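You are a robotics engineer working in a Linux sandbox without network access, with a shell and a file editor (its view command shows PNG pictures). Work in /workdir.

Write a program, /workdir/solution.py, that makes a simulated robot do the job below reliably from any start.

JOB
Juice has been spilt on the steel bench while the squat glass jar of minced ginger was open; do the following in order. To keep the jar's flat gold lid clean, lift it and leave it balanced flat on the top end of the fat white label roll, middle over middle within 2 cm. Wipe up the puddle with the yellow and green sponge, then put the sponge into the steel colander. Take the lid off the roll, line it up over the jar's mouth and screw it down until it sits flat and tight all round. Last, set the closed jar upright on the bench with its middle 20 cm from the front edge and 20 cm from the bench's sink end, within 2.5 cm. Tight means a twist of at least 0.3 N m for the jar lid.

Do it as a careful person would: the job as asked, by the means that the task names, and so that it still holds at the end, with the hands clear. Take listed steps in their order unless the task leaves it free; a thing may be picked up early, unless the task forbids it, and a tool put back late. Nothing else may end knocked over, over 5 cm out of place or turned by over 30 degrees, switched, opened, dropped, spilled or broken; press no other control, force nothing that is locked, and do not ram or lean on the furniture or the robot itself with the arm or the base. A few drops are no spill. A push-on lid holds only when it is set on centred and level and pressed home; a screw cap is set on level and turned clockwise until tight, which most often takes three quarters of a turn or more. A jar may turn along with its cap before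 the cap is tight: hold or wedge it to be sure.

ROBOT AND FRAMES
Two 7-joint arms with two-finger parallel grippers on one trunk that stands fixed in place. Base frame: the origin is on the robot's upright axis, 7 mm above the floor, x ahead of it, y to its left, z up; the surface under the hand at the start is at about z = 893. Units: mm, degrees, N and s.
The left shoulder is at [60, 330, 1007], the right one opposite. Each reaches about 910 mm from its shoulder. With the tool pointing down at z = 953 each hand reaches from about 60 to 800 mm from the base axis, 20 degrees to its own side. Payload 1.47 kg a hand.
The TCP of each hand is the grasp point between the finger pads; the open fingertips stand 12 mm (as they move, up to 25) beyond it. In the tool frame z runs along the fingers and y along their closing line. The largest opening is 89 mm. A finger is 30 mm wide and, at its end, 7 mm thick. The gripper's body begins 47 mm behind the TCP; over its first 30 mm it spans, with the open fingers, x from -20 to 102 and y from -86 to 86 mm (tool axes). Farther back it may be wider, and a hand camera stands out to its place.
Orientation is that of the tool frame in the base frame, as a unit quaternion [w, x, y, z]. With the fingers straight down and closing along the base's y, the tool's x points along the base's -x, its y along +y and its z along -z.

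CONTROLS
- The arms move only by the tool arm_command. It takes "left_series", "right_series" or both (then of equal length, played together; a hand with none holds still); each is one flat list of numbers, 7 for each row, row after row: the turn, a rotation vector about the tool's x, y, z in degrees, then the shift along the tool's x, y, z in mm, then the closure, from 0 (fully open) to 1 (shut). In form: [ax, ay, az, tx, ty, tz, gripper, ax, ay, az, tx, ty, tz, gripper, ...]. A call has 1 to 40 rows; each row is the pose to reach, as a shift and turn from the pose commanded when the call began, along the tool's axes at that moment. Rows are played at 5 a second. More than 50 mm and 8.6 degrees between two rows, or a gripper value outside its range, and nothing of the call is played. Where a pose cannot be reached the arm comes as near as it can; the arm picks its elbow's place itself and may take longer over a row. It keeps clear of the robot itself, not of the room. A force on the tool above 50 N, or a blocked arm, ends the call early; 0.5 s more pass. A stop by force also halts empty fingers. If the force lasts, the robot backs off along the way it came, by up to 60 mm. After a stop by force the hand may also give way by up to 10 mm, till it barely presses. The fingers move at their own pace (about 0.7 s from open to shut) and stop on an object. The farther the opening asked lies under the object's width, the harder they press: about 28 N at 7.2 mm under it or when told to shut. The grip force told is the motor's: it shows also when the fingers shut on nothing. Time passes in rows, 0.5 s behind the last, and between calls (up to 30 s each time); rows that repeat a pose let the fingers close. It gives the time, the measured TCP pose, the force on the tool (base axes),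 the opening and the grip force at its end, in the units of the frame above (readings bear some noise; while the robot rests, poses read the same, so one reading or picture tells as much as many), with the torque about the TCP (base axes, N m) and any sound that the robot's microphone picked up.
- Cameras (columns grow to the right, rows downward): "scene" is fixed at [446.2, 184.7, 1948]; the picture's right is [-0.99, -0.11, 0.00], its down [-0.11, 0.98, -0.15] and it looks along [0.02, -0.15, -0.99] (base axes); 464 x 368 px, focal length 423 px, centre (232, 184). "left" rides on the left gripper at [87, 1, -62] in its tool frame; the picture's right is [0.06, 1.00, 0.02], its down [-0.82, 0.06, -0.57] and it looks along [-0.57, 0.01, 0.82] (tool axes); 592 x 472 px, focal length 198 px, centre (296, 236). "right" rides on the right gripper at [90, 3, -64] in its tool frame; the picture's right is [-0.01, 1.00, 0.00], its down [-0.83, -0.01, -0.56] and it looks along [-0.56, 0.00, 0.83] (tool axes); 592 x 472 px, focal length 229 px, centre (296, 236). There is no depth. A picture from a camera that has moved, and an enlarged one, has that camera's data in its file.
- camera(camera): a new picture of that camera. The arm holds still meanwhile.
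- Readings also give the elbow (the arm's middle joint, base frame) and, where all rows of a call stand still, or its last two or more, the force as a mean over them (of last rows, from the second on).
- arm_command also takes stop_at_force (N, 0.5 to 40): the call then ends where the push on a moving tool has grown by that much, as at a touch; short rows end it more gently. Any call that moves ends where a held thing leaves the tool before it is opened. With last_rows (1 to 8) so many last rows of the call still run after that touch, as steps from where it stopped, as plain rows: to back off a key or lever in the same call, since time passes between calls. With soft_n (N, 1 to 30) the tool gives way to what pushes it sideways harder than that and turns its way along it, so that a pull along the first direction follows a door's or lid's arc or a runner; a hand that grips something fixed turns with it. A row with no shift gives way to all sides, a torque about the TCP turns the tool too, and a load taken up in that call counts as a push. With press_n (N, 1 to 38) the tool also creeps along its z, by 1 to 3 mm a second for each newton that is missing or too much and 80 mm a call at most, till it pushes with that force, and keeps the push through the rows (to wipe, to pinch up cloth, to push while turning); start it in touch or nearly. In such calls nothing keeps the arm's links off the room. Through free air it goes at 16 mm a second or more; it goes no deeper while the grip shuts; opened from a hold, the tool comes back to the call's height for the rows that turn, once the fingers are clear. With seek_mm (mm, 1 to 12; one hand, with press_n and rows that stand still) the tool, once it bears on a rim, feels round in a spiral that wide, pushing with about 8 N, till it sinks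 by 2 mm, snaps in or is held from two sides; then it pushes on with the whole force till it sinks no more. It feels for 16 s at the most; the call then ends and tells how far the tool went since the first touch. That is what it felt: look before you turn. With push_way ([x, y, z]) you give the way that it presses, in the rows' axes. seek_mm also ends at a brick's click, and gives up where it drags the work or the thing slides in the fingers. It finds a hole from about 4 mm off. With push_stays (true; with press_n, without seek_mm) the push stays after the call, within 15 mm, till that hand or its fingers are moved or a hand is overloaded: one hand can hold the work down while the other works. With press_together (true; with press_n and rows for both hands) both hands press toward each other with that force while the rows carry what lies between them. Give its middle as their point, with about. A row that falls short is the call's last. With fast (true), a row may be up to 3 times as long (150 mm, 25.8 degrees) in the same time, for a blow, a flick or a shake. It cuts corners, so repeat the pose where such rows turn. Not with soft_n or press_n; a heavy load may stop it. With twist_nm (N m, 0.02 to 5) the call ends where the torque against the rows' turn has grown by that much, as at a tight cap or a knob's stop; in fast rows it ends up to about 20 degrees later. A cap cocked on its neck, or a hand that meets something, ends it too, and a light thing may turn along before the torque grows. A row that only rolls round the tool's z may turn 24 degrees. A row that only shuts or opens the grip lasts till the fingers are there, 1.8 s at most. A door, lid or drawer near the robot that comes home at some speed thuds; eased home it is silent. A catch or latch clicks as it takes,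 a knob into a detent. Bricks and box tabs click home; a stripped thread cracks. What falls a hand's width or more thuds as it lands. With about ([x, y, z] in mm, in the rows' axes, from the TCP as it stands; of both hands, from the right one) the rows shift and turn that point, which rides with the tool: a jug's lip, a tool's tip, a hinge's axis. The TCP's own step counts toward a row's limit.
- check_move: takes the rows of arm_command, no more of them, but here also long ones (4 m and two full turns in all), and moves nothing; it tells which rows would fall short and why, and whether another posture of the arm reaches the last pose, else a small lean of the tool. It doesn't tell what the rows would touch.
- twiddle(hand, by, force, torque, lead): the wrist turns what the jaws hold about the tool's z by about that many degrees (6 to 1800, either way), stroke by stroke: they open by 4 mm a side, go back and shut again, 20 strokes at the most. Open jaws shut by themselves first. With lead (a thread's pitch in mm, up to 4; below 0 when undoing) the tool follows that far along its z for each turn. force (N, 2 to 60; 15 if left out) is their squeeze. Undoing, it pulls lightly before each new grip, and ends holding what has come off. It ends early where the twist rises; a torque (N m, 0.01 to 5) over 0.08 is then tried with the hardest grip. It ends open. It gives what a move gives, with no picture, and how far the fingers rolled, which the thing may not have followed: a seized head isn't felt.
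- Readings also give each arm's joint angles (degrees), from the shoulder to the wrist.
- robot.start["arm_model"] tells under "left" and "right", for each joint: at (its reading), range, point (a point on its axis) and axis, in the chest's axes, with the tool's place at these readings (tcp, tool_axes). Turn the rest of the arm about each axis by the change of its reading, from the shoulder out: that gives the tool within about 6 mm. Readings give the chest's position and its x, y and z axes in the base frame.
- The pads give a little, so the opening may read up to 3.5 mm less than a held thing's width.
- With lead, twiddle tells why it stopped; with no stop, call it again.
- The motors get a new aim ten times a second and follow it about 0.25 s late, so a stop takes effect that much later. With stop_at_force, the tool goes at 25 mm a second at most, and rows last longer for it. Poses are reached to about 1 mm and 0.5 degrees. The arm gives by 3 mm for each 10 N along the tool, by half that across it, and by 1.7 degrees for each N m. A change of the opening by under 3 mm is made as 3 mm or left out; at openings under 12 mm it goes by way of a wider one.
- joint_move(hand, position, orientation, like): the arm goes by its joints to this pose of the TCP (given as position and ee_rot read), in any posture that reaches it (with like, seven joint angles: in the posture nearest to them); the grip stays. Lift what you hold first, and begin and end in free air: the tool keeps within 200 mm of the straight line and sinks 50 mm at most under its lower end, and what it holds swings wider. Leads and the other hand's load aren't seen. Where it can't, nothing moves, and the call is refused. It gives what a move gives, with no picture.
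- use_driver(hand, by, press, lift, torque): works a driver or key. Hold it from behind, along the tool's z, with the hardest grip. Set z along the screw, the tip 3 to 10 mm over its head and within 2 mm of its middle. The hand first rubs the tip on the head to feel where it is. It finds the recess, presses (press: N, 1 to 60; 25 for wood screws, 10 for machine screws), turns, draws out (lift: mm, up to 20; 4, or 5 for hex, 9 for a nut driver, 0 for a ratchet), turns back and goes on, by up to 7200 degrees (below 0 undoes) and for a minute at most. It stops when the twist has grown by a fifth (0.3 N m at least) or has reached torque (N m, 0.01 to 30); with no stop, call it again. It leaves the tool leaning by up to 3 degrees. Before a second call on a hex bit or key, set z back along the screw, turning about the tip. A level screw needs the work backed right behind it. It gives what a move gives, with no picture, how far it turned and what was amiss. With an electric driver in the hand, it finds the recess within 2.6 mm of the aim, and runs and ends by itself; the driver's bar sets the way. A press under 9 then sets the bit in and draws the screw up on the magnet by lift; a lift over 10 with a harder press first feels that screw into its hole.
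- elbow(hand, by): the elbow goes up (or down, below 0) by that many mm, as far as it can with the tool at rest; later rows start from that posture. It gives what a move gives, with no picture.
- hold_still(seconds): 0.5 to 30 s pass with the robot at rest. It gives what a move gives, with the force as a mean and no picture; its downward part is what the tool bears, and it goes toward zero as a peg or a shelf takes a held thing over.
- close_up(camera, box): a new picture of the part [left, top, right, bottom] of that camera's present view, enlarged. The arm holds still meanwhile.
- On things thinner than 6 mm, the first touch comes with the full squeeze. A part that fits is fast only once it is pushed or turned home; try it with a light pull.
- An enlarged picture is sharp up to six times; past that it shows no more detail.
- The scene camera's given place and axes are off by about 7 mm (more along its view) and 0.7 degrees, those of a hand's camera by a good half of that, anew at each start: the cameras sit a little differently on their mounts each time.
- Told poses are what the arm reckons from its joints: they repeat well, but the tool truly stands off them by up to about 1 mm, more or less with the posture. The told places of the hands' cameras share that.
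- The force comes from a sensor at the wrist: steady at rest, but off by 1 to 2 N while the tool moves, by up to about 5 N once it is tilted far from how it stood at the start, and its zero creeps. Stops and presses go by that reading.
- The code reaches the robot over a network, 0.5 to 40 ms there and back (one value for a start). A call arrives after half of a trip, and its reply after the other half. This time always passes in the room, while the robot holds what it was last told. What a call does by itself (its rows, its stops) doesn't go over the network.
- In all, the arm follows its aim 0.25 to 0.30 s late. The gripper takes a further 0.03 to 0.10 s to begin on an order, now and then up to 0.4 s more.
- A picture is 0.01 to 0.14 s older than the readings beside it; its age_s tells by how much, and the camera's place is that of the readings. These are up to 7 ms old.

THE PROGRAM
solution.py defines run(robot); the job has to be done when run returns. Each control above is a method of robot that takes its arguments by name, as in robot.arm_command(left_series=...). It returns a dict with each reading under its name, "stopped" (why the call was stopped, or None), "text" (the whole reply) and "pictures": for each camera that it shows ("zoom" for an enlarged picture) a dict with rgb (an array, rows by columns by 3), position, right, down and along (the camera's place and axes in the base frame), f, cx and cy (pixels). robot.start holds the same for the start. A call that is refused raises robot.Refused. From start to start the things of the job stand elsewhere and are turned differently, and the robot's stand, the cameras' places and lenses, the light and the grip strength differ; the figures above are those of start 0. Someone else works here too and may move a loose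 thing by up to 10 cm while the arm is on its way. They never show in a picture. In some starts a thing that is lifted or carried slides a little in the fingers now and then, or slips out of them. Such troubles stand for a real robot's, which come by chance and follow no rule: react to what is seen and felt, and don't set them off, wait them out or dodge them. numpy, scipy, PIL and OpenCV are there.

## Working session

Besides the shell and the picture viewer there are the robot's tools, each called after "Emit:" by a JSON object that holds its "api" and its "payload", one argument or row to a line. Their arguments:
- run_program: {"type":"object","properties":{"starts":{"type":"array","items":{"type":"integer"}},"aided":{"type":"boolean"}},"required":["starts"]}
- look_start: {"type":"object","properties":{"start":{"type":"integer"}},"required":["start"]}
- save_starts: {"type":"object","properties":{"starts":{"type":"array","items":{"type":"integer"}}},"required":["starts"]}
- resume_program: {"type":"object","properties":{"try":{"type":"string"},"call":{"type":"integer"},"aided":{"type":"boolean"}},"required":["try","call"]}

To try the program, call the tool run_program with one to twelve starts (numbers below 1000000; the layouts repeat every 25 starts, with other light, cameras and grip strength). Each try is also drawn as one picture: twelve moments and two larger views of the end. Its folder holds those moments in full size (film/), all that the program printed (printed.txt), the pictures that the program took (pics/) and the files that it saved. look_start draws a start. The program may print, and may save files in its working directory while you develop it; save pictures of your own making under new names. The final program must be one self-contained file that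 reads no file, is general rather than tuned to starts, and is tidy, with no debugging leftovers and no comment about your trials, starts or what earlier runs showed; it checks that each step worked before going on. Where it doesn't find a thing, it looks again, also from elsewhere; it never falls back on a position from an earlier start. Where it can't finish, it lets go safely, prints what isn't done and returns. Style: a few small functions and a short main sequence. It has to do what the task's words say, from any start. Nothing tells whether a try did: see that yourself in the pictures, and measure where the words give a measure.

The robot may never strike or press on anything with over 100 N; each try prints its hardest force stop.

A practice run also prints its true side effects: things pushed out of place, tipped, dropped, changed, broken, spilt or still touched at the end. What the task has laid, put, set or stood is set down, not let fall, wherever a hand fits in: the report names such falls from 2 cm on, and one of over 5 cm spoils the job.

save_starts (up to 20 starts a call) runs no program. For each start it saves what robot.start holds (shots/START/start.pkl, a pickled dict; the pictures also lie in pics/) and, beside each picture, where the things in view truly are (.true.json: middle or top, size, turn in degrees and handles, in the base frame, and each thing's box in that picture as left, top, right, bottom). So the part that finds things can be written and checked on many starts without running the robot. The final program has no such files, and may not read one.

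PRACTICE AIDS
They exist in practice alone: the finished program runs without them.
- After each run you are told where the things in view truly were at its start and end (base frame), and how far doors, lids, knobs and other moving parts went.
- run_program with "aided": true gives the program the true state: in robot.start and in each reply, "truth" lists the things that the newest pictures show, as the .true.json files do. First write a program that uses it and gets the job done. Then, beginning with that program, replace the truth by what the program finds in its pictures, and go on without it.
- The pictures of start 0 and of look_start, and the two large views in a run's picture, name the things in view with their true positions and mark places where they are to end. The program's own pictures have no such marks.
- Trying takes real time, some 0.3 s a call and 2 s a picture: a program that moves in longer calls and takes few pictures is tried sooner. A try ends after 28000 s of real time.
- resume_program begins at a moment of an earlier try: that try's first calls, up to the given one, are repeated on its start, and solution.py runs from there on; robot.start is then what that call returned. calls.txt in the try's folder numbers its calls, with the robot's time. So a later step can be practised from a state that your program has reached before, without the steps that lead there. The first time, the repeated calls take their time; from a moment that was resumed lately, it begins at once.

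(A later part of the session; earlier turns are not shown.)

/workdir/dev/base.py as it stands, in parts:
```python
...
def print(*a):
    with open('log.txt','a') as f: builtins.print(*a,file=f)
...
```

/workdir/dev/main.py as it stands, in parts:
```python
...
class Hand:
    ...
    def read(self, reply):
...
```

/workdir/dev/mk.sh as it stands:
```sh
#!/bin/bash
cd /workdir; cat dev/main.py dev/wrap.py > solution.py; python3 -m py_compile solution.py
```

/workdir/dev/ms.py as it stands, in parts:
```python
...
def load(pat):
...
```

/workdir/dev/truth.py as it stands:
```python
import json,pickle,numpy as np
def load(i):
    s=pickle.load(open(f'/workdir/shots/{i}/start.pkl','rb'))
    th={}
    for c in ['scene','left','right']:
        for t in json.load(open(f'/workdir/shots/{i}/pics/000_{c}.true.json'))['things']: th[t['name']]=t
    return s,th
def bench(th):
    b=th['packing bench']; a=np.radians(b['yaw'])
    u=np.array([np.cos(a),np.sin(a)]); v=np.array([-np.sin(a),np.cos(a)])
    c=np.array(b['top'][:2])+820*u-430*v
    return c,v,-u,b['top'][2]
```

Emit:
{"api": "resume_program", "payload": {
  "try": "032_start126",
  "call": 100,
  "aided": true
}}

```text
start 126: the program crashed; ended at 133 s after 9 calls; force stops 0; side effects: sponge was laid on the spill, not wiped over it; picture: runs/037_start126/film.png
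truly, at the start (base frame, mm): jar lid middle [332.0, -26.0, 904.0], turned -88.0 degrees; full label roll middle [625.0, -8.0, 930.0], turned 158.0 degrees; sponge middle [489.0, -315.0, 915.0]; colander middle [691.0, 224.0, 961.0], turned -108.0 degrees; ginger jar middle [233.0, 158.0, 923.0], turned 3.0 degrees; packing bench top [620.0, 463.0, 899.0], turned -89.0 degrees
truly, at the end (base frame, mm): jar lid middle [482.0, -38.0, 904.0], turned -56.0 degrees; full label roll middle [625.0, -8.0, 930.0], turned 158.0 degrees; sponge middle [489.0, -315.0, 915.0]; colander middle [691.0, 224.0, 961.0], turned -108.0 degrees; packing bench top [620.0, 463.0, 899.0], turned -89.0 degrees; temperature log card middle [759.0, -48.0, 899.0], turned -44.0 degrees; scrubbing brush middle [763.0, -237.0, 933.0], turned -53.0 degrees; rubber stamp middle [866.0, -170.0, 938.0], turned -115.0 degrees; bottle cap middle [981.0, -90.0, 984.0], turned -89.0 degrees; opened lemon juice bottle middle [981.0, -90.0, 942.0], turned -89.0 degrees; measuring jug middle [998.0, 45.0, 971.0], turned 71.0 degrees; spray bottle trigger middle [975.0, -244.0, 1124.0], turned to -0.0 degrees (shut 0.0, open 20.0); deli tub lid middle [953.0, 247.0, 977.0], turned -58.0 degrees; spray bottle middle [972.0, -281.0, 1034.0], turned -94.0 degrees; deli tub middle [953.0, 247.0, 939.0], turned -58.0 degrees
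truly, parts that move: spray bottle trigger turns from 0 (shut) to 20 (open) degrees: -0 at the start, -0 to -0 on the way, -0 at the end
[582.0, -25.3, 1030.0] 0.0 128.5
[597.5 -25.2 143.   12.5  10.1] 0.0 (array([137.5,  12.3, 113.8]), 180)
[613.8 -25.3 153.2  12.5  10.1] 0.0 (array([154.9,  15.9, 121. ]), 180)
[629.9 -25.2 163.3  12.5  10.1] 0.0 []
[645.1 -25.1 171.9  12.4   9.9] 0.0 []
Traceback (most recent call last):
  File "solution.py", line 1078, in run
    stopped = h.follow(in_steps([h.pose, shifted(h.pose, (16, 0, 10))], 10))
  File "solution.py", line 343, in follow
    if self.play(np.hstack([turns, (part[:, :3] - self.pose[:3]) @ self.axes]), **options):
       ~~~~~~~~~^^^^^^^^^^^^^^^^^^^^^^^^^^^^^^^^^^^^^^^^^^^^^^^^^^^^^^^^^^^^^^^^^^^^^^^^^^
  File "solution.py", line 337, in play
    require("out of reach" not in reply["text"], "a pose is out of reach")
    ~~~~~~~^^^^^^^^^^^^^^^^^^^^^^^^^^^^^^^^^^^^^^^^^^^^^^^^^^^^^^^^^^^^^^^
  File "solution.py", line 34, in require
    raise Trouble(complaint)
<run_path>.Trouble: a pose is out of reach
```

Emit:
{"api": "resume_program", "payload": {
  "try": "032_start126",
  "call": 77,
  "aided": true
}}

```text
start 126: the program ran to its end; ended at 106 s after 18 calls; force stops 0; side effects: ginger jar/cap is still touched; sponge was laid on the spill, not wiped over it; picture: runs/038_start126/film.png
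truly, at the start (base frame, mm): jar lid middle [332.0, -26.0, 904.0], turned -88.0 degrees; full label roll middle [625.0, -8.0, 930.0], turned 158.0 degrees; sponge middle [489.0, -315.0, 915.0]; colander middle [691.0, 224.0, 961.0], turned -108.0 degrees; ginger jar middle [233.0, 158.0, 923.0], turned 3.0 degrees; packing bench top [620.0, 463.0, 899.0], turned -89.0 degrees
truly, at the end (base frame, mm): jar lid middle [476.0, -26.0, 1019.0], turned -88.0 degrees; full label roll middle [625.0, -8.0, 930.0], turned 158.0 degrees; sponge middle [489.0, -315.0, 915.0]; colander middle [691.0, 224.0, 961.0], turned -108.0 degrees; ginger jar middle [233.0, 158.0, 923.0], turned 3.0 degrees; packing bench top [620.0, 463.0, 899.0], turned -89.0 degrees; temperature log card middle [759.0, -48.0, 899.0], turned -44.0 degrees; scrubbing brush middle [763.0, -237.0, 933.0], turned -53.0 degrees; rubber stamp middle [866.0, -170.0, 938.0], turned -115.0 degrees
[331.8, -26.7, 949.1] 56.0 97.5
[348.  -25.9  62.   -7.4   9.9] 56.0 (array([ 3.4, -0. , 19.7]), 0)
[364.  -26.4  71.3  -7.4   9.9] 56.0 (array([ 3.2, -0.5, 19. ]), 0)
[380.3 -26.8  81.9  -7.2  10.3] 56.0 (array([ 4. ,  0.7, 19.5]), 0)
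[396.5 -26.5  91.9  -7.2  10.3] 56.0 (array([ 4.1,  0.4, 19.5]), 0)
[412.5 -26.6 101.5  -7.4   9.9] 56.0 (array([ 3.8, -0.4, 19.1]), 0)
[428.3 -26.2 110.9  -7.4   9.9] 56.0 (array([ 3.7,  0.2, 19.5]), 0)
[444.3 -27.1 122.2  -7.2  10.2] 56.0 (array([ 3.9, -0. , 19.8]), 1)
[460.5 -26.8 131.5  -7.5  10. ] 56.0 (array([ 3.9, -0.2, 19.1]), 0)
[476.2 -26.7 141.8  -7.5  10.3] 56.0 (array([ 3.8,  0.6, 19.4]), 0)
```

```bash
cd /workdir; dev/mk.sh; cp dev/main.py dev/main_v3.py; rm -rf runs/03[3-8]_*
```

```text
(no output)
```

Emit:
{"api": "run_program", "payload": {
  "starts": [122,124,129,130,131,132,133,134,135,136,137,138],
  "aided": true
}}

```text
start 122: the program ran to its end; ended at 452 s after 320 calls; force stops 0; side effects: none; picture: runs/039_start122/film.png
truly, at the start (base frame, mm): jar lid middle [329.0, -13.0, 901.0], turned -48.0 degrees; full label roll middle [504.0, 184.0, 927.0], turned -61.0 degrees; sponge middle [583.0, -314.0, 912.0]; colander middle [676.0, 203.0, 958.0], turned -107.0 degrees; ginger jar middle [265.0, 261.0, 920.0], turned 102.0 degrees; packing bench top [624.0, 448.0, 896.0], turned -92.0 degrees
truly, at the end (base frame, mm): jar lid middle [377.0, -161.0, 942.0], turned 63.0 degrees; full label roll middle [510.0, 188.0, 927.0], turned -62.0 degrees; sponge middle [675.0, 203.0, 934.0]; colander middle [676.0, 203.0, 958.0], turned -107.0 degrees; ginger jar middle [377.0, -161.0, 920.0], turned 70.0 degrees; packing bench top [624.0, 448.0, 896.0], turned -92.0 degrees; strawberry middle [514.0, 497.0, 915.0], turned -46.0 degrees; returned clamshell lid middle [559.0, 516.0, 965.0], turned to -0.0 degrees (shut 0.0, open 150.0); strawberry middle [536.0, 466.0, 915.0], turned 137.0 degrees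; mouldy strawberry middle [530.0, 527.0, 912.0], turned 131.0 degrees; returned clamshell middle [559.0, 516.0, 921.0], turned -135.0 degrees; strawberry middle [580.0, 501.0, 914.0], turned -45.0 degrees; strawberry middle [582.0, 565.0, 914.0], turned -45.0 degrees; strawberry middle [601.0, 535.0, 914.0], turned 134.0 degrees
truly, parts that move: returned clamshell lid turns from 0 (shut) to 150 (open) degrees: -0 at the start, -0 to -0 on the way, -0 at the end
320 calls; troubles []

start 124: the program ran to its end; ended at 438 s after 298 calls; force stops 0; side effects: none; picture: runs/039_start124/film.png
truly, at the start (base frame, mm): jar lid middle [361.0, 53.0, 905.0], turned -76.0 degrees; full label roll middle [441.0, 38.0, 931.0], turned -88.0 degrees; sponge middle [758.0, -139.0, 916.0]; colander middle [714.0, 321.0, 962.0], turned -108.0 degrees; ginger jar middle [349.0, 243.0, 924.0], turned 81.0 degrees; packing bench top [641.0, 536.0, 900.0], turned -88.0 degrees
truly, at the end (base frame, mm): jar lid middle [432.0, -88.0, 946.0], turned 23.0 degrees; full label roll middle [446.0, 39.0, 931.0], turned -88.0 degrees; sponge middle [713.0, 320.0, 938.0]; colander middle [714.0, 321.0, 962.0], turned -108.0 degrees; ginger jar middle [432.0, -88.0, 924.0], turned 49.0 degrees; packing bench top [641.0, 536.0, 900.0], turned -88.0 degrees
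truly, parts that move: soap dispenser pump slides from 0 (shut) to 12 (open) mm: -0 at the start, -0 to -0 on the way, -0 at the end; spray bottle trigger turns from 0 (shut) to 20 (open) degrees: -0 at the start, -0 to -0 on the way, -0 at the end; returned clamshell lid turns from 0 (shut) to 150 (open) degrees: -0 at the start, -0 to -0 on the way, -0 at the end
298 calls; troubles []

start 129: the program ran to its end; ended at 412 s after 294 calls; force stops 0; side effects: none; picture: runs/039_start129/film.png
truly, at the start (base frame, mm): jar lid middle [372.0, -28.0, 909.0], turned -139.0 degrees; full label roll middle [533.0, -187.0, 934.0], turned 40.0 degrees; sponge middle [406.0, -282.0, 919.0]; colander middle [709.0, 216.0, 966.0], turned -77.0 degrees; ginger jar middle [524.0, 11.0, 927.0], turned -111.0 degrees; packing bench top [653.0, 452.0, 903.0], turned -89.0 degrees
truly, at the end (base frame, mm): jar lid middle [434.0, -170.0, 949.0], turned -46.0 degrees; full label roll middle [538.0, -189.0, 934.0], turned 41.0 degrees; sponge middle [707.0, 217.0, 941.0]; colander middle [709.0, 216.0, 966.0], turned -77.0 degrees; ginger jar middle [434.0, -170.0, 927.0], turned -126.0 degrees; packing bench top [653.0, 452.0, 903.0], turned -89.0 degrees; returned clamshell lid middle [599.0, 484.0, 973.0], turned to -0.0 degrees (shut 0.0, open 150.0); mouldy strawberry middle [571.0, 472.0, 920.0], turned 174.0 degrees; strawberry middle [579.0, 440.0, 923.0], turned -2.0 degrees; strawberry middle [582.0, 536.0, 924.0], turned -1.0 degrees; returned clamshell middle [599.0, 484.0, 929.0], turned -91.0 degrees; strawberry middle [617.0, 432.0, 922.0], turned -180.0 degrees
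truly, parts that move: returned clamshell lid turns from 0 (shut) to 150 (open) degrees: -0 at the start, -0 to -0 on the way, -0 at the end
294 calls; troubles []

start 130: the program ran to its end; ended at 408 s after 294 calls; force stops 0; side effects: none; picture: runs/039_start130/film.png
truly, at the start (base frame, mm): jar lid middle [292.0, 62.0, 897.0], turned -43.0 degrees; full label roll middle [596.0, 51.0, 922.0], turned 169.0 degrees; sponge middle [260.0, -171.0, 908.0]; colander middle [630.0, 290.0, 954.0], turned -98.0 degrees; ginger jar middle [228.0, 369.0, 915.0], turned -176.0 degrees; packing bench top [578.0, 530.0, 892.0], turned -90.0 degrees
truly, at the end (base frame, mm): jar lid middle [351.0, -86.0, 937.0], turned 37.0 degrees; full label roll middle [599.0, 56.0, 922.0], turned 169.0 degrees; sponge middle [627.0, 290.0, 930.0]; colander middle [630.0, 290.0, 954.0], turned -98.0 degrees; ginger jar middle [351.0, -86.0, 915.0], turned 125.0 degrees; packing bench top [578.0, 530.0, 892.0], turned -90.0 degrees; strawberry middle [488.0, 538.0, 910.0], turned -59.0 degrees; returned clamshell lid middle [536.0, 545.0, 961.0], turned to -0.0 degrees (shut 0.0, open 150.0); strawberry middle [503.0, 502.0, 909.0], turned 124.0 degrees; returned clamshell middle [536.0, 545.0, 917.0], turned -148.0 degrees; strawberry middle [554.0, 527.0, 911.0], turned -58.0 degrees; strawberry middle [570.0, 588.0, 910.0], turned -57.0 degrees; strawberry middle [582.0, 555.0, 910.0], turned 121.0 degrees
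truly, parts that move: returned clamshell lid turns from 0 (shut) to 150 (open) degrees: -0 at the start, -0 to -0 on the way, -0 at the end; spray bottle trigger turns from 0 (shut) to 20 (open) degrees: -0 at the start, -0 to -0 on the way, -0 at the end
294 calls; troubles []

start 131: the program ran to its end; ended at 433 s after 297 calls; force stops 0; side effects: none; picture: runs/039_start131/film.png
truly, at the start (base frame, mm): jar lid middle [370.0, -31.0, 911.0], turned -84.0 degrees; full label roll middle [503.0, 175.0, 937.0], turned 57.0 degrees; sponge middle [461.0, -230.0, 922.0]; colander middle [719.0, 219.0, 968.0], turned -104.0 degrees; ginger jar middle [266.0, 61.0, 930.0], turned 36.0 degrees; packing bench top [657.0, 459.0, 906.0], turned -89.0 degrees
truly, at the end (base frame, mm): jar lid middle [435.0, -158.0, 952.0], turned 4.0 degrees; full label roll middle [509.0, 178.0, 937.0], turned 56.0 degrees; sponge middle [717.0, 219.0, 944.0]; colander middle [719.0, 219.0, 968.0], turned -104.0 degrees; ginger jar middle [435.0, -158.0, 930.0], turned 35.0 degrees; packing bench top [657.0, 459.0, 906.0], turned -89.0 degrees; stirring paddle middle [418.0, 701.0, 910.0], turned -103.0 degrees
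truly, parts that move: returned clamshell lid turns from 0 (shut) to 150 (open) degrees: -0 at the start, -0 to -0 on the way, -0 at the end
297 calls; troubles []

start 132: the program ran to its end; ended at 391 s after 275 calls; force stops 0; side effects: none; picture: runs/039_start132/film.png
truly, at the start (base frame, mm): jar lid middle [339.0, 20.0, 911.0], turned -88.0 degrees; full label roll middle [522.0, 76.0, 937.0], turned -107.0 degrees; sponge middle [283.0, -200.0, 922.0]; colander middle [668.0, 326.0, 968.0], turned -65.0 degrees; ginger jar middle [453.0, 391.0, 930.0], turned 35.0 degrees; packing bench top [575.0, 541.0, 906.0], turned -84.0 degrees
truly, at the end (base frame, mm): jar lid middle [416.0, -95.0, 952.0], turned 1.0 degrees; full label roll middle [527.0, 78.0, 937.0], turned -106.0 degrees; sponge middle [667.0, 326.0, 944.0]; colander middle [668.0, 326.0, 968.0], turned -65.0 degrees; ginger jar middle [416.0, -95.0, 930.0], turned -81.0 degrees; packing bench top [575.0, 541.0, 906.0], turned -84.0 degrees; strawberry middle [474.0, 555.0, 925.0], turned -51.0 degrees; returned clamshell lid middle [521.0, 569.0, 975.0], turned to -0.0 degrees (shut 0.0, open 150.0); strawberry middle [493.0, 521.0, 923.0], turned 131.0 degrees; returned clamshell middle [521.0, 569.0, 932.0], turned -140.0 degrees; strawberry middle [541.0, 553.0, 924.0], turned -50.0 degrees; strawberry middle [565.0, 584.0, 925.0], turned 128.0 degrees
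truly, parts that move: returned clamshell lid turns from 0 (shut) to 150 (open) degrees: -0 at the start, -0 to -0 on the way, -0 at the end
275 calls; troubles []

start 133: the program ran to its end; ended at 445 s after 308 calls; force stops 0; side effects: none; picture: runs/039_start133/film.png
truly, at the start (base frame, mm): jar lid middle [341.0, 66.0, 914.0], turned -77.0 degrees; full label roll middle [696.0, 1.0, 940.0], turned 165.0 degrees; sponge middle [493.0, -214.0, 925.0]; colander middle [693.0, 310.0, 971.0], turned -104.0 degrees; ginger jar middle [528.0, -33.0, 933.0], turned -112.0 degrees; packing bench top [617.0, 544.0, 909.0], turned -88.0 degrees
truly, at the end (base frame, mm): jar lid middle [414.0, -80.0, 955.0], turned 6.0 degrees; full label roll middle [701.0, 2.0, 940.0], turned 165.0 degrees; sponge middle [692.0, 309.0, 947.0]; colander middle [693.0, 310.0, 971.0], turned -104.0 degrees; ginger jar middle [414.0, -80.0, 933.0], turned -105.0 degrees; packing bench top [617.0, 544.0, 909.0], turned -88.0 degrees
truly, parts that move: returned clamshell lid turns from 0 (shut) to 150 (open) degrees: -0 at the start, -0 to -0 on the way, -0 at the end; spray bottle trigger turns from 0 (shut) to 20 (open) degrees: -0 at the start, -0 to -0 on the way, -0 at the end
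308 calls; troubles []

start 134: the program ran to its end; ended at 392 s after 277 calls; force stops 0; side effects: none; picture: runs/039_start134/film.png
truly, at the start (base frame, mm): jar lid middle [304.0, 44.0, 914.0], turned -73.0 degrees; full label roll middle [538.0, -40.0, 939.0], turned 70.0 degrees; sponge middle [287.0, -263.0, 925.0]; colander middle [577.0, 215.0, 971.0], turned 101.0 degrees; ginger jar middle [217.0, 92.0, 932.0], turned 136.0 degrees; packing bench top [617.0, 500.0, 908.0], turned -92.0 degrees
truly, at the end (base frame, mm): jar lid middle [366.0, -106.0, 954.0], turned 28.0 degrees; full label roll middle [544.0, -40.0, 939.0], turned 71.0 degrees; sponge middle [576.0, 216.0, 947.0]; colander middle [577.0, 215.0, 971.0], turned 101.0 degrees; ginger jar middle [366.0, -106.0, 932.0], turned 158.0 degrees; packing bench top [617.0, 500.0, 908.0], turned -92.0 degrees; strawberry middle [525.0, 513.0, 927.0], turned -48.0 degrees; returned clamshell lid middle [571.0, 530.0, 978.0], turned to -0.0 degrees (shut 0.0, open 150.0); strawberry middle [547.0, 480.0, 927.0], turned 135.0 degrees; mouldy strawberry middle [543.0, 542.0, 925.0], turned 130.0 degrees; returned clamshell middle [571.0, 530.0, 934.0], turned -136.0 degrees; strawberry middle [592.0, 515.0, 928.0], turned -46.0 degrees
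truly, parts that move: returned clamshell lid turns from 0 (shut) to 150 (open) degrees: -0 at the start, -0 to -0 on the way, -0 at the end; spray bottle trigger turns from 0 (shut) to 20 (open) degrees: -0 at the start, -0 to -0 on the way, -0 at the end
277 calls; troubles []

start 135: the program ran to its end; ended at 431 s after 311 calls; force stops 0; side effects: none; picture: runs/039_start135/film.png
truly, at the start (base frame, mm): jar lid middle [348.0, 55.0, 898.0], turned -137.0 degrees; full label roll middle [629.0, 112.0, 924.0], turned -58.0 degrees; sponge middle [673.0, -245.0, 909.0]; colander middle [670.0, 302.0, 955.0], turned -80.0 degrees; ginger jar middle [237.0, 150.0, 917.0], turned -169.0 degrees; packing bench top [615.0, 533.0, 893.0], turned -88.0 degrees
truly, at the end (base frame, mm): jar lid middle [411.0, -92.0, 939.0], turned -67.0 degrees; full label roll middle [631.0, 116.0, 924.0], turned -56.0 degrees; sponge middle [668.0, 302.0, 931.0]; colander middle [670.0, 302.0, 955.0], turned -80.0 degrees; ginger jar middle [411.0, -92.0, 917.0], turned -171.0 degrees; packing bench top [615.0, 533.0, 893.0], turned -88.0 degrees; strawberry middle [572.0, 590.0, 912.0], turned -10.0 degrees; returned clamshell lid middle [598.0, 631.0, 962.0], turned to -0.0 degrees (shut 0.0, open 150.0)
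truly, parts that move: returned clamshell lid turns from 0 (shut) to 150 (open) degrees: -0 at the start, -0 to -0 on the way, -0 at the end; spray bottle trigger turns from 0 (shut) to 20 (open) degrees: -0 at the start, -0 to -0 on the way, -0 at the end; soap dispenser pump slides from 0 (shut) to 13 (open) mm: -0 at the start, -0 to -0 on the way, -0 at the end
311 calls; troubles []

start 136: the program ran to its end; ended at 428 s after 296 calls; force stops 0; side effects: none; picture: runs/039_start136/film.png
truly, at the start (base frame, mm): jar lid middle [325.0, 75.0, 902.0], turned -39.0 degrees; full label roll middle [483.0, -4.0, 927.0], turned -106.0 degrees; sponge middle [653.0, -41.0, 912.0]; colander middle [647.0, 354.0, 959.0], turned -102.0 degrees; ginger jar middle [511.0, 138.0, 920.0], turned 5.0 degrees; packing bench top [576.0, 582.0, 896.0], turned -86.0 degrees
truly, at the end (base frame, mm): jar lid middle [395.0, -50.0, 942.0], turned 32.0 degrees; full label roll middle [490.0, -4.0, 927.0], turned -106.0 degrees; sponge middle [648.0, 352.0, 934.0]; colander middle [647.0, 354.0, 959.0], turned -102.0 degrees; ginger jar middle [395.0, -50.0, 920.0], turned -34.0 degrees; packing bench top [576.0, 582.0, 896.0], turned -86.0 degrees; returned clamshell lid middle [560.0, 602.0, 966.0], turned to -0.0 degrees (shut 0.0, open 150.0); strawberry middle [553.0, 554.0, 915.0], turned 13.0 degrees; mouldy strawberry middle [535.0, 584.0, 913.0], turned -170.0 degrees; strawberry middle [529.0, 648.0, 916.0], turned 15.0 degrees; returned clamshell middle [560.0, 602.0, 922.0], turned -76.0 degrees; strawberry middle [591.0, 557.0, 916.0], turned -164.0 degrees
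truly, parts that move: returned clamshell lid turns from 0 (shut) to 150 (open) degrees: -0 at the start, -0 to -0 on the way, -0 at the end; spray bottle trigger turns from 0 (shut) to 20 (open) degrees: -0 at the start, -0 to -0 on the way, -0 at the end
296 calls; troubles []

start 137: the program ran to its end; ended at 427 s after 296 calls; force stops 0; side effects: none; picture: runs/039_start137/film.png
truly, at the start (base frame, mm): jar lid middle [358.0, 15.0, 903.0], turned -69.0 degrees; full label roll middle [453.0, 112.0, 929.0], turned -28.0 degrees; sponge middle [466.0, -279.0, 914.0]; colander middle [708.0, 239.0, 960.0], turned -107.0 degrees; ginger jar middle [474.0, 359.0, 922.0], turned -60.0 degrees; packing bench top [655.0, 484.0, 898.0], turned -91.0 degrees
truly, at the end (base frame, mm): jar lid middle [419.0, -128.0, 944.0], turned 7.0 degrees; full label roll middle [459.0, 114.0, 929.0], turned -29.0 degrees; sponge middle [706.0, 239.0, 936.0]; colander middle [708.0, 239.0, 960.0], turned -107.0 degrees; ginger jar middle [419.0, -128.0, 922.0], turned -120.0 degrees; returned clamshell lid middle [607.0, 513.0, 967.0], turned to -0.0 degrees (shut 0.0, open 150.0); strawberry middle [583.0, 470.0, 917.0], turned -7.0 degrees; returned clamshell middle [607.0, 513.0, 923.0], turned -96.0 degrees; strawberry middle [621.0, 459.0, 917.0], turned 176.0 degrees
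truly, parts that move: returned clamshell lid turns from 0 (shut) to 150 (open) degrees: -0 at the start, -0 to -0 on the way, -0 at the end
296 calls; troubles []

start 138: the program ran to its end; ended at 437 s after 299 calls; force stops 0; side effects: none; picture: runs/039_start138/film.png
truly, at the start (base frame, mm): jar lid middle [338.0, 10.0, 901.0], turned -80.0 degrees; full label roll middle [432.0, 59.0, 926.0], turned 73.0 degrees; sponge middle [646.0, -243.0, 911.0]; colander middle [685.0, 278.0, 958.0], turned -92.0 degrees; ginger jar middle [424.0, 318.0, 919.0], turned -117.0 degrees; packing bench top [611.0, 515.0, 895.0], turned -87.0 degrees
truly, at the end (base frame, mm): jar lid middle [416.0, -112.0, 941.0], turned 8.0 degrees; full label roll middle [437.0, 59.0, 926.0], turned 73.0 degrees; sponge middle [682.0, 279.0, 933.0]; colander middle [685.0, 278.0, 958.0], turned -92.0 degrees; ginger jar middle [416.0, -112.0, 919.0], turned -167.0 degrees; packing bench top [611.0, 515.0, 895.0], turned -87.0 degrees; returned clamshell lid middle [571.0, 514.0, 965.0], turned to -0.0 degrees (shut 0.0, open 150.0); strawberry middle [521.0, 536.0, 915.0], turned 47.0 degrees; mouldy strawberry middle [561.0, 485.0, 912.0], turned -137.0 degrees; returned clamshell middle [571.0, 514.0, 921.0], turned -43.0 degrees; strawberry middle [591.0, 470.0, 914.0], turned 46.0 degrees
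truly, parts that move: returned clamshell lid turns from 0 (shut) to 150 (open) degrees: -0 at the start, -0 to -0 on the way, -0 at the end; soap dispenser pump slides from 0 (shut) to 12 (open) mm: -0 at the start, -0 to -0 on the way, -0 at the end
299 calls; troubles []
```

```bash
cd /workdir; grep -E "colander" runs/032_start125/log.txt | grep -E "spot|SEE" | cut -c1-110; grep STEP runs/032_start125/log.txt | tr '\n' ';'; echo; python3 dev/ev.py '039_*' | cut -c1-200; python3 - <<'EOF'
import pickle,glob,numpy as np,json,collections
np.set_printoptions(precision=0,suppress=True,linewidth=200)
for s in (0,1):
    A=[a+(d[-3:],) for d in sorted(glob.glob('/workdir/runs/039_*')) for a in pickle.load(open(d+'/arm.pkl','rb'))]
    q=np.array([a[3][s][0] for a in A]); e=np.array([a[3][s][1] for a in A]); i=e[:,2].argmin()
    print('lr'[s],'min elbow',e[i],A[i][0],A[i][2][-25:],A[i][4],q.min(0),q.max(0))
S=collections.defaultdict(list)
for f in glob.glob('/workdir/shots/*/pics/*scene.true.json'):
    t=json.load(open(f)); t=t if isinstance(t,list) else t.get('things',t)
    for o in t:
        if o['name'] in('jar lid','ginger jar','full label roll','sponge','colander'): S[o['name']].append(o.get('size'))
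for k,v in S.items(): print(k,len(v),np.min(v,0),np.max(v,0))
J=[]
for f in glob.glob('/workdir/shots/*/start.pkl'):
    s=pickle.load(open(f,'rb')); J.append(s['left_position']+s['right_position']+[s['left_joint angles'][6],s['right_joint angles'][6]])
print(np.min(J,0),np.max(J,0))
EOF
```

```text
  5     3 spot 3 colander [730. 190. 0.] 0.62 err [-2. 2. 0.] tilt 0 yaw -94.0
 63    80 spot 3 colander [730. 186. 0.] 0.58 err [-2. -2. 0.] tilt 0 yaw -94.0
 97   121 spot 3 colander [762. 146. 0.] 0.45 err [-4. 0. 0.] tilt 0 yaw -94.0
102   126 spot 3 colander [762. 146. 0.] 0.45 err [-4. 0. 0.] tilt 0 yaw -94.0
102   126 spot 3 colander [762. 146. 0.] 0.48 err [-4. 0. 0.] tilt 0 yaw -94.0
107   132 spot 3 colander [762. 146. 0.] 0.45 err [-4. 0. 0.] tilt 0 yaw -94.0
107   132 spot 3 colander [762. 146. 0.] 0.48 err [-4. 0. 0.] tilt 0 yaw -94.0
107   132 spot 3 colander [762. 146. 0.] 0.45 err [-4. 0. 0.] tilt 0 yaw -94.0
154   229 SEE l colander [765.3 145. 3. ] [0. 0. 0.] 1.02 err [-0.7 -1. 3. ] tilt 0 yaw -94.0
166   250 spot 3 colander [766. 144. 0.] 0.49 err [ 0. -2. 0.] tilt 0 yaw -94.0
171   256 spot 3 colander [766. 144. 0.] 0.49 err [ 0. -2. 0.] tilt 0 yaw -94.0
171   256 spot 3 colander [768. 146. 0.] 0.51 err [2. 0. 0.] tilt 0 yaw -94.0
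181   276 spot 3 colander [760. 146. 0.] 0.49 err [-6. 0. 0.] tilt 0 yaw -94.0
186   281 spot 3 colander [760. 146. 0.] 0.49 err [-6. 0. 0.] tilt 0 yaw -94.0
186   281 spot 3 colander [768. 144. 0.] 0.50 err [ 2. -2. 0.] tilt 0 yaw -94.0
204   314 spot 3 colander [762. 146. 0.] 0.50 err [-4. 0. 0.] tilt 0 yaw -94.0
  0     0 STEP get_bearings; 58    73 STEP rest_lid_on_roll; 92   114 STEP wipe_puddle;151   223 STEP put_sponge_away;161   242 STEP find_goal;176   267 STEP bring_jar_near;199   308 STEP close_jar;309   444 STEP place_jar;
039_start122 goal err 4,3 wet 1359,0 corner 0.62 Tz 0.83 strokes 2 spins 1 minfit lid 0.92 jar 1.19 rol 1.31 spo 1.33 col 0.93 F 14 
039_start124 goal err -1,4 wet 1336,0 corner 0.79 Tz 0.82 strokes 3 spins 1 minfit lid 1.05 jar 1.27 rol 1.31 spo 1.39 col 0.97 F 14 
039_start129 goal err 0,2 wet 1356,0 corner 0.63 Tz 0.80 strokes 3 spins 1 minfit lid 1.01 jar 1.31 rol 1.32 spo 1.40 col 0.99 F 14 
039_start130 goal err 3,4 wet 1310,0 corner 0.66 Tz 0.73 strokes 3 spins 1 minfit lid 1.01 jar 1.27 rol 1.29 spo 1.40 col 1.05 F 15 
039_start131 goal err -3,7 wet 1354,0 corner 0.6 Tz 0.87 strokes 3 spins 1 minfit lid 1.09 jar 1.29 rol 1.40 spo 1.42 col 0.94 F 14 
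039_start132 goal err 5,4 wet 1375,0 corner 0.74 Tz 0.86 strokes 3 spins 1 minfit lid 1.12 jar 1.37 rol 1.31 spo 1.47 col 1.02 F 14 
039_start133 goal err 5,3 wet 1337,0 corner 0.84 Tz 0.81 strokes 3 spins 1 minfit lid 0.96 jar 1.21 rol 1.25 spo 1.39 col 1.02 F 15 
039_start134 goal err 0,6 wet 1334,0 corner 0.7 Tz 0.78 strokes 3 spins 1 minfit lid 1.06 jar 1.22 rol 1.33 spo 1.39 col 0.98 F 15 
039_start135 goal err 4,3 wet 1342,0 corner 0.73 Tz 0.69 strokes 3 spins 1 minfit lid 1.05 jar 1.25 rol 1.36 spo 1.39 col 1.02 F 15 
039_start136 goal err 5,2 wet 1379,0 corner 0.78 Tz 0.73 strokes 3 spins 1 minfit lid 1.05 jar 1.28 rol 1.30 spo 1.45 col 0.95 F 14 
039_start137 goal err 5,4 wet 1342,0 corner 0.76 Tz 0.75 strokes 3 spins 1 minfit lid 1.06 jar 1.30 rol 1.29 spo 1.36 col 0.99 F 14 
039_start138 goal err 2,4 wet 1342,0 corner 0.67 Tz 0.66 strokes 3 spins 1 minfit lid 1.01 jar 1.22 rol 1.30 spo 1.38 col 1.01 F 14 
l min elbow [ 249.  145. 1144.] 139 wipe_puddle/rub/go/play 129 [ -30.  -71.  -34.   39.  -51.   33. -165.] [ 80.  54.  56. 171. 110. 131.  74.]
r min elbow [ 296. -253. 1172.] 106 inspect/travel/go/play 124 [ -58.  -58.  -28.   43.  -49.   48. -163.] [ 70.  46.  60. 148.  36. 122. 153.]
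jar lid 40 [57. 57. 11.] [57. 57. 11.]
full label roll 40 [52. 52. 62.] [52. 52. 62.]Traceback (most recent call last):
  File "<stdin>", line 12, in <module>
    return _wrapreduction(a, np.minimum, 'min', axis, None, out,
                          keepdims=keepdims, initial=initial, where=where)
    return ufunc.reduce(obj, axis, dtype, out, **passkwargs)
           ~~~~~~~~~~~~^^^^^^^^^^^^^^^^^^^^^^^^^^^^^^^^^^^^^
TypeError: '<=' not supported between instances of 'NoneType' and 'NoneType'
```

```bash
cd /workdir; awk 'length>120{print FILENAME":"FNR": "length}' dev/main.py; python3 -m pyflakes dev/main.py 2>&1 | head; grep -n "#" dev/main.py | grep -v "# ---" | cut -c1-150; python3 - <<'EOF'
import ast,re
s=open('/workdir/dev/main.py').read(); t=ast.parse(s)
for n in ast.walk(t):
    if isinstance(n,ast.FunctionDef):
        L=n.end_lineno-n.lineno+1; c=len(re.findall(r'\b'+n.name+r'\b',s))
        if L>20 or c<2: print(n.name,L,c)
for n in t.body:
    if isinstance(n,ast.Assign):
        for x in ast.walk(n.targets[0]):
            if isinstance(x,ast.Name) and len(re.findall(r'\b'+x.id+r'\b',s))<2: print('unused',x.id)
EOF
```

```text
dev/main.py:386: 121
dev/main.py:518: 121
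dev/main.py:524: 121
dev/main.py:556: 126
dev/main.py:717: 125
dev/main.py:733: 130
dev/main.py:806: 122
dev/main.py:824: 125
dev/main.py:979: 124
python3.13: No module named pyflakes
17:SEATS = {None: 0.0, "roll": 53.7, "jar": 43.0}      # height of the loose lid's foot, by what it lies on
18:SHUT_LID = 39.8                                     # height of the lid's foot on the shut jar
19:TIGHT = 0.65                                        # N m
20:GOAL = (200.0, 200.0)                               # from the front edge and from the sink end
21:VANTAGES = [(0, 10), (140, 15), (-40, -10)]         # how far forward the hands go and lean, to look round
150:# face: the height of what is looked for. fit: the least that counts as a match of its edges.
151:# rings: its edges, each as radius, height and the arc that shows, counted from the side towards
152:# the camera. tips: the fingertips' height in a grasp.
164:HOLLOW = LID._replace(height=2.9, rings=[(26.2, 2.0, 115, 245)])   # the floor that an upturned lid shows
241:REACH = 638.0                                       # from the shoulder to the wrist
242:WRIST = 247.0                                       # from the wrist to the TCP
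243:SHUT_TIPS = 24.1                                    # shut fingertips, beyond the TCP
244:HAND_PARTS = np.array(                              # balls in the tool's frame: x, y, z, radius
293:        self.camera_error = np.zeros(6)             # shift and turn (radians) in the tool's frame
295:        self.load_foot, self.level = None, 0.0      # the load's foot in the tool; the lean that levels it
508:            room = 50 if name == "colander" else 22     # its handles stand out by 30
745:SPONGE_LEAN = -20.0                                 # keeps the camera above the colander's rim
837:HOLD_HEIGHT = 38.0                                  # the jar's foot while both hands hold it
trace 27 2
calibrate 30 2
fit_lid 27 3
tighten 28 2
```

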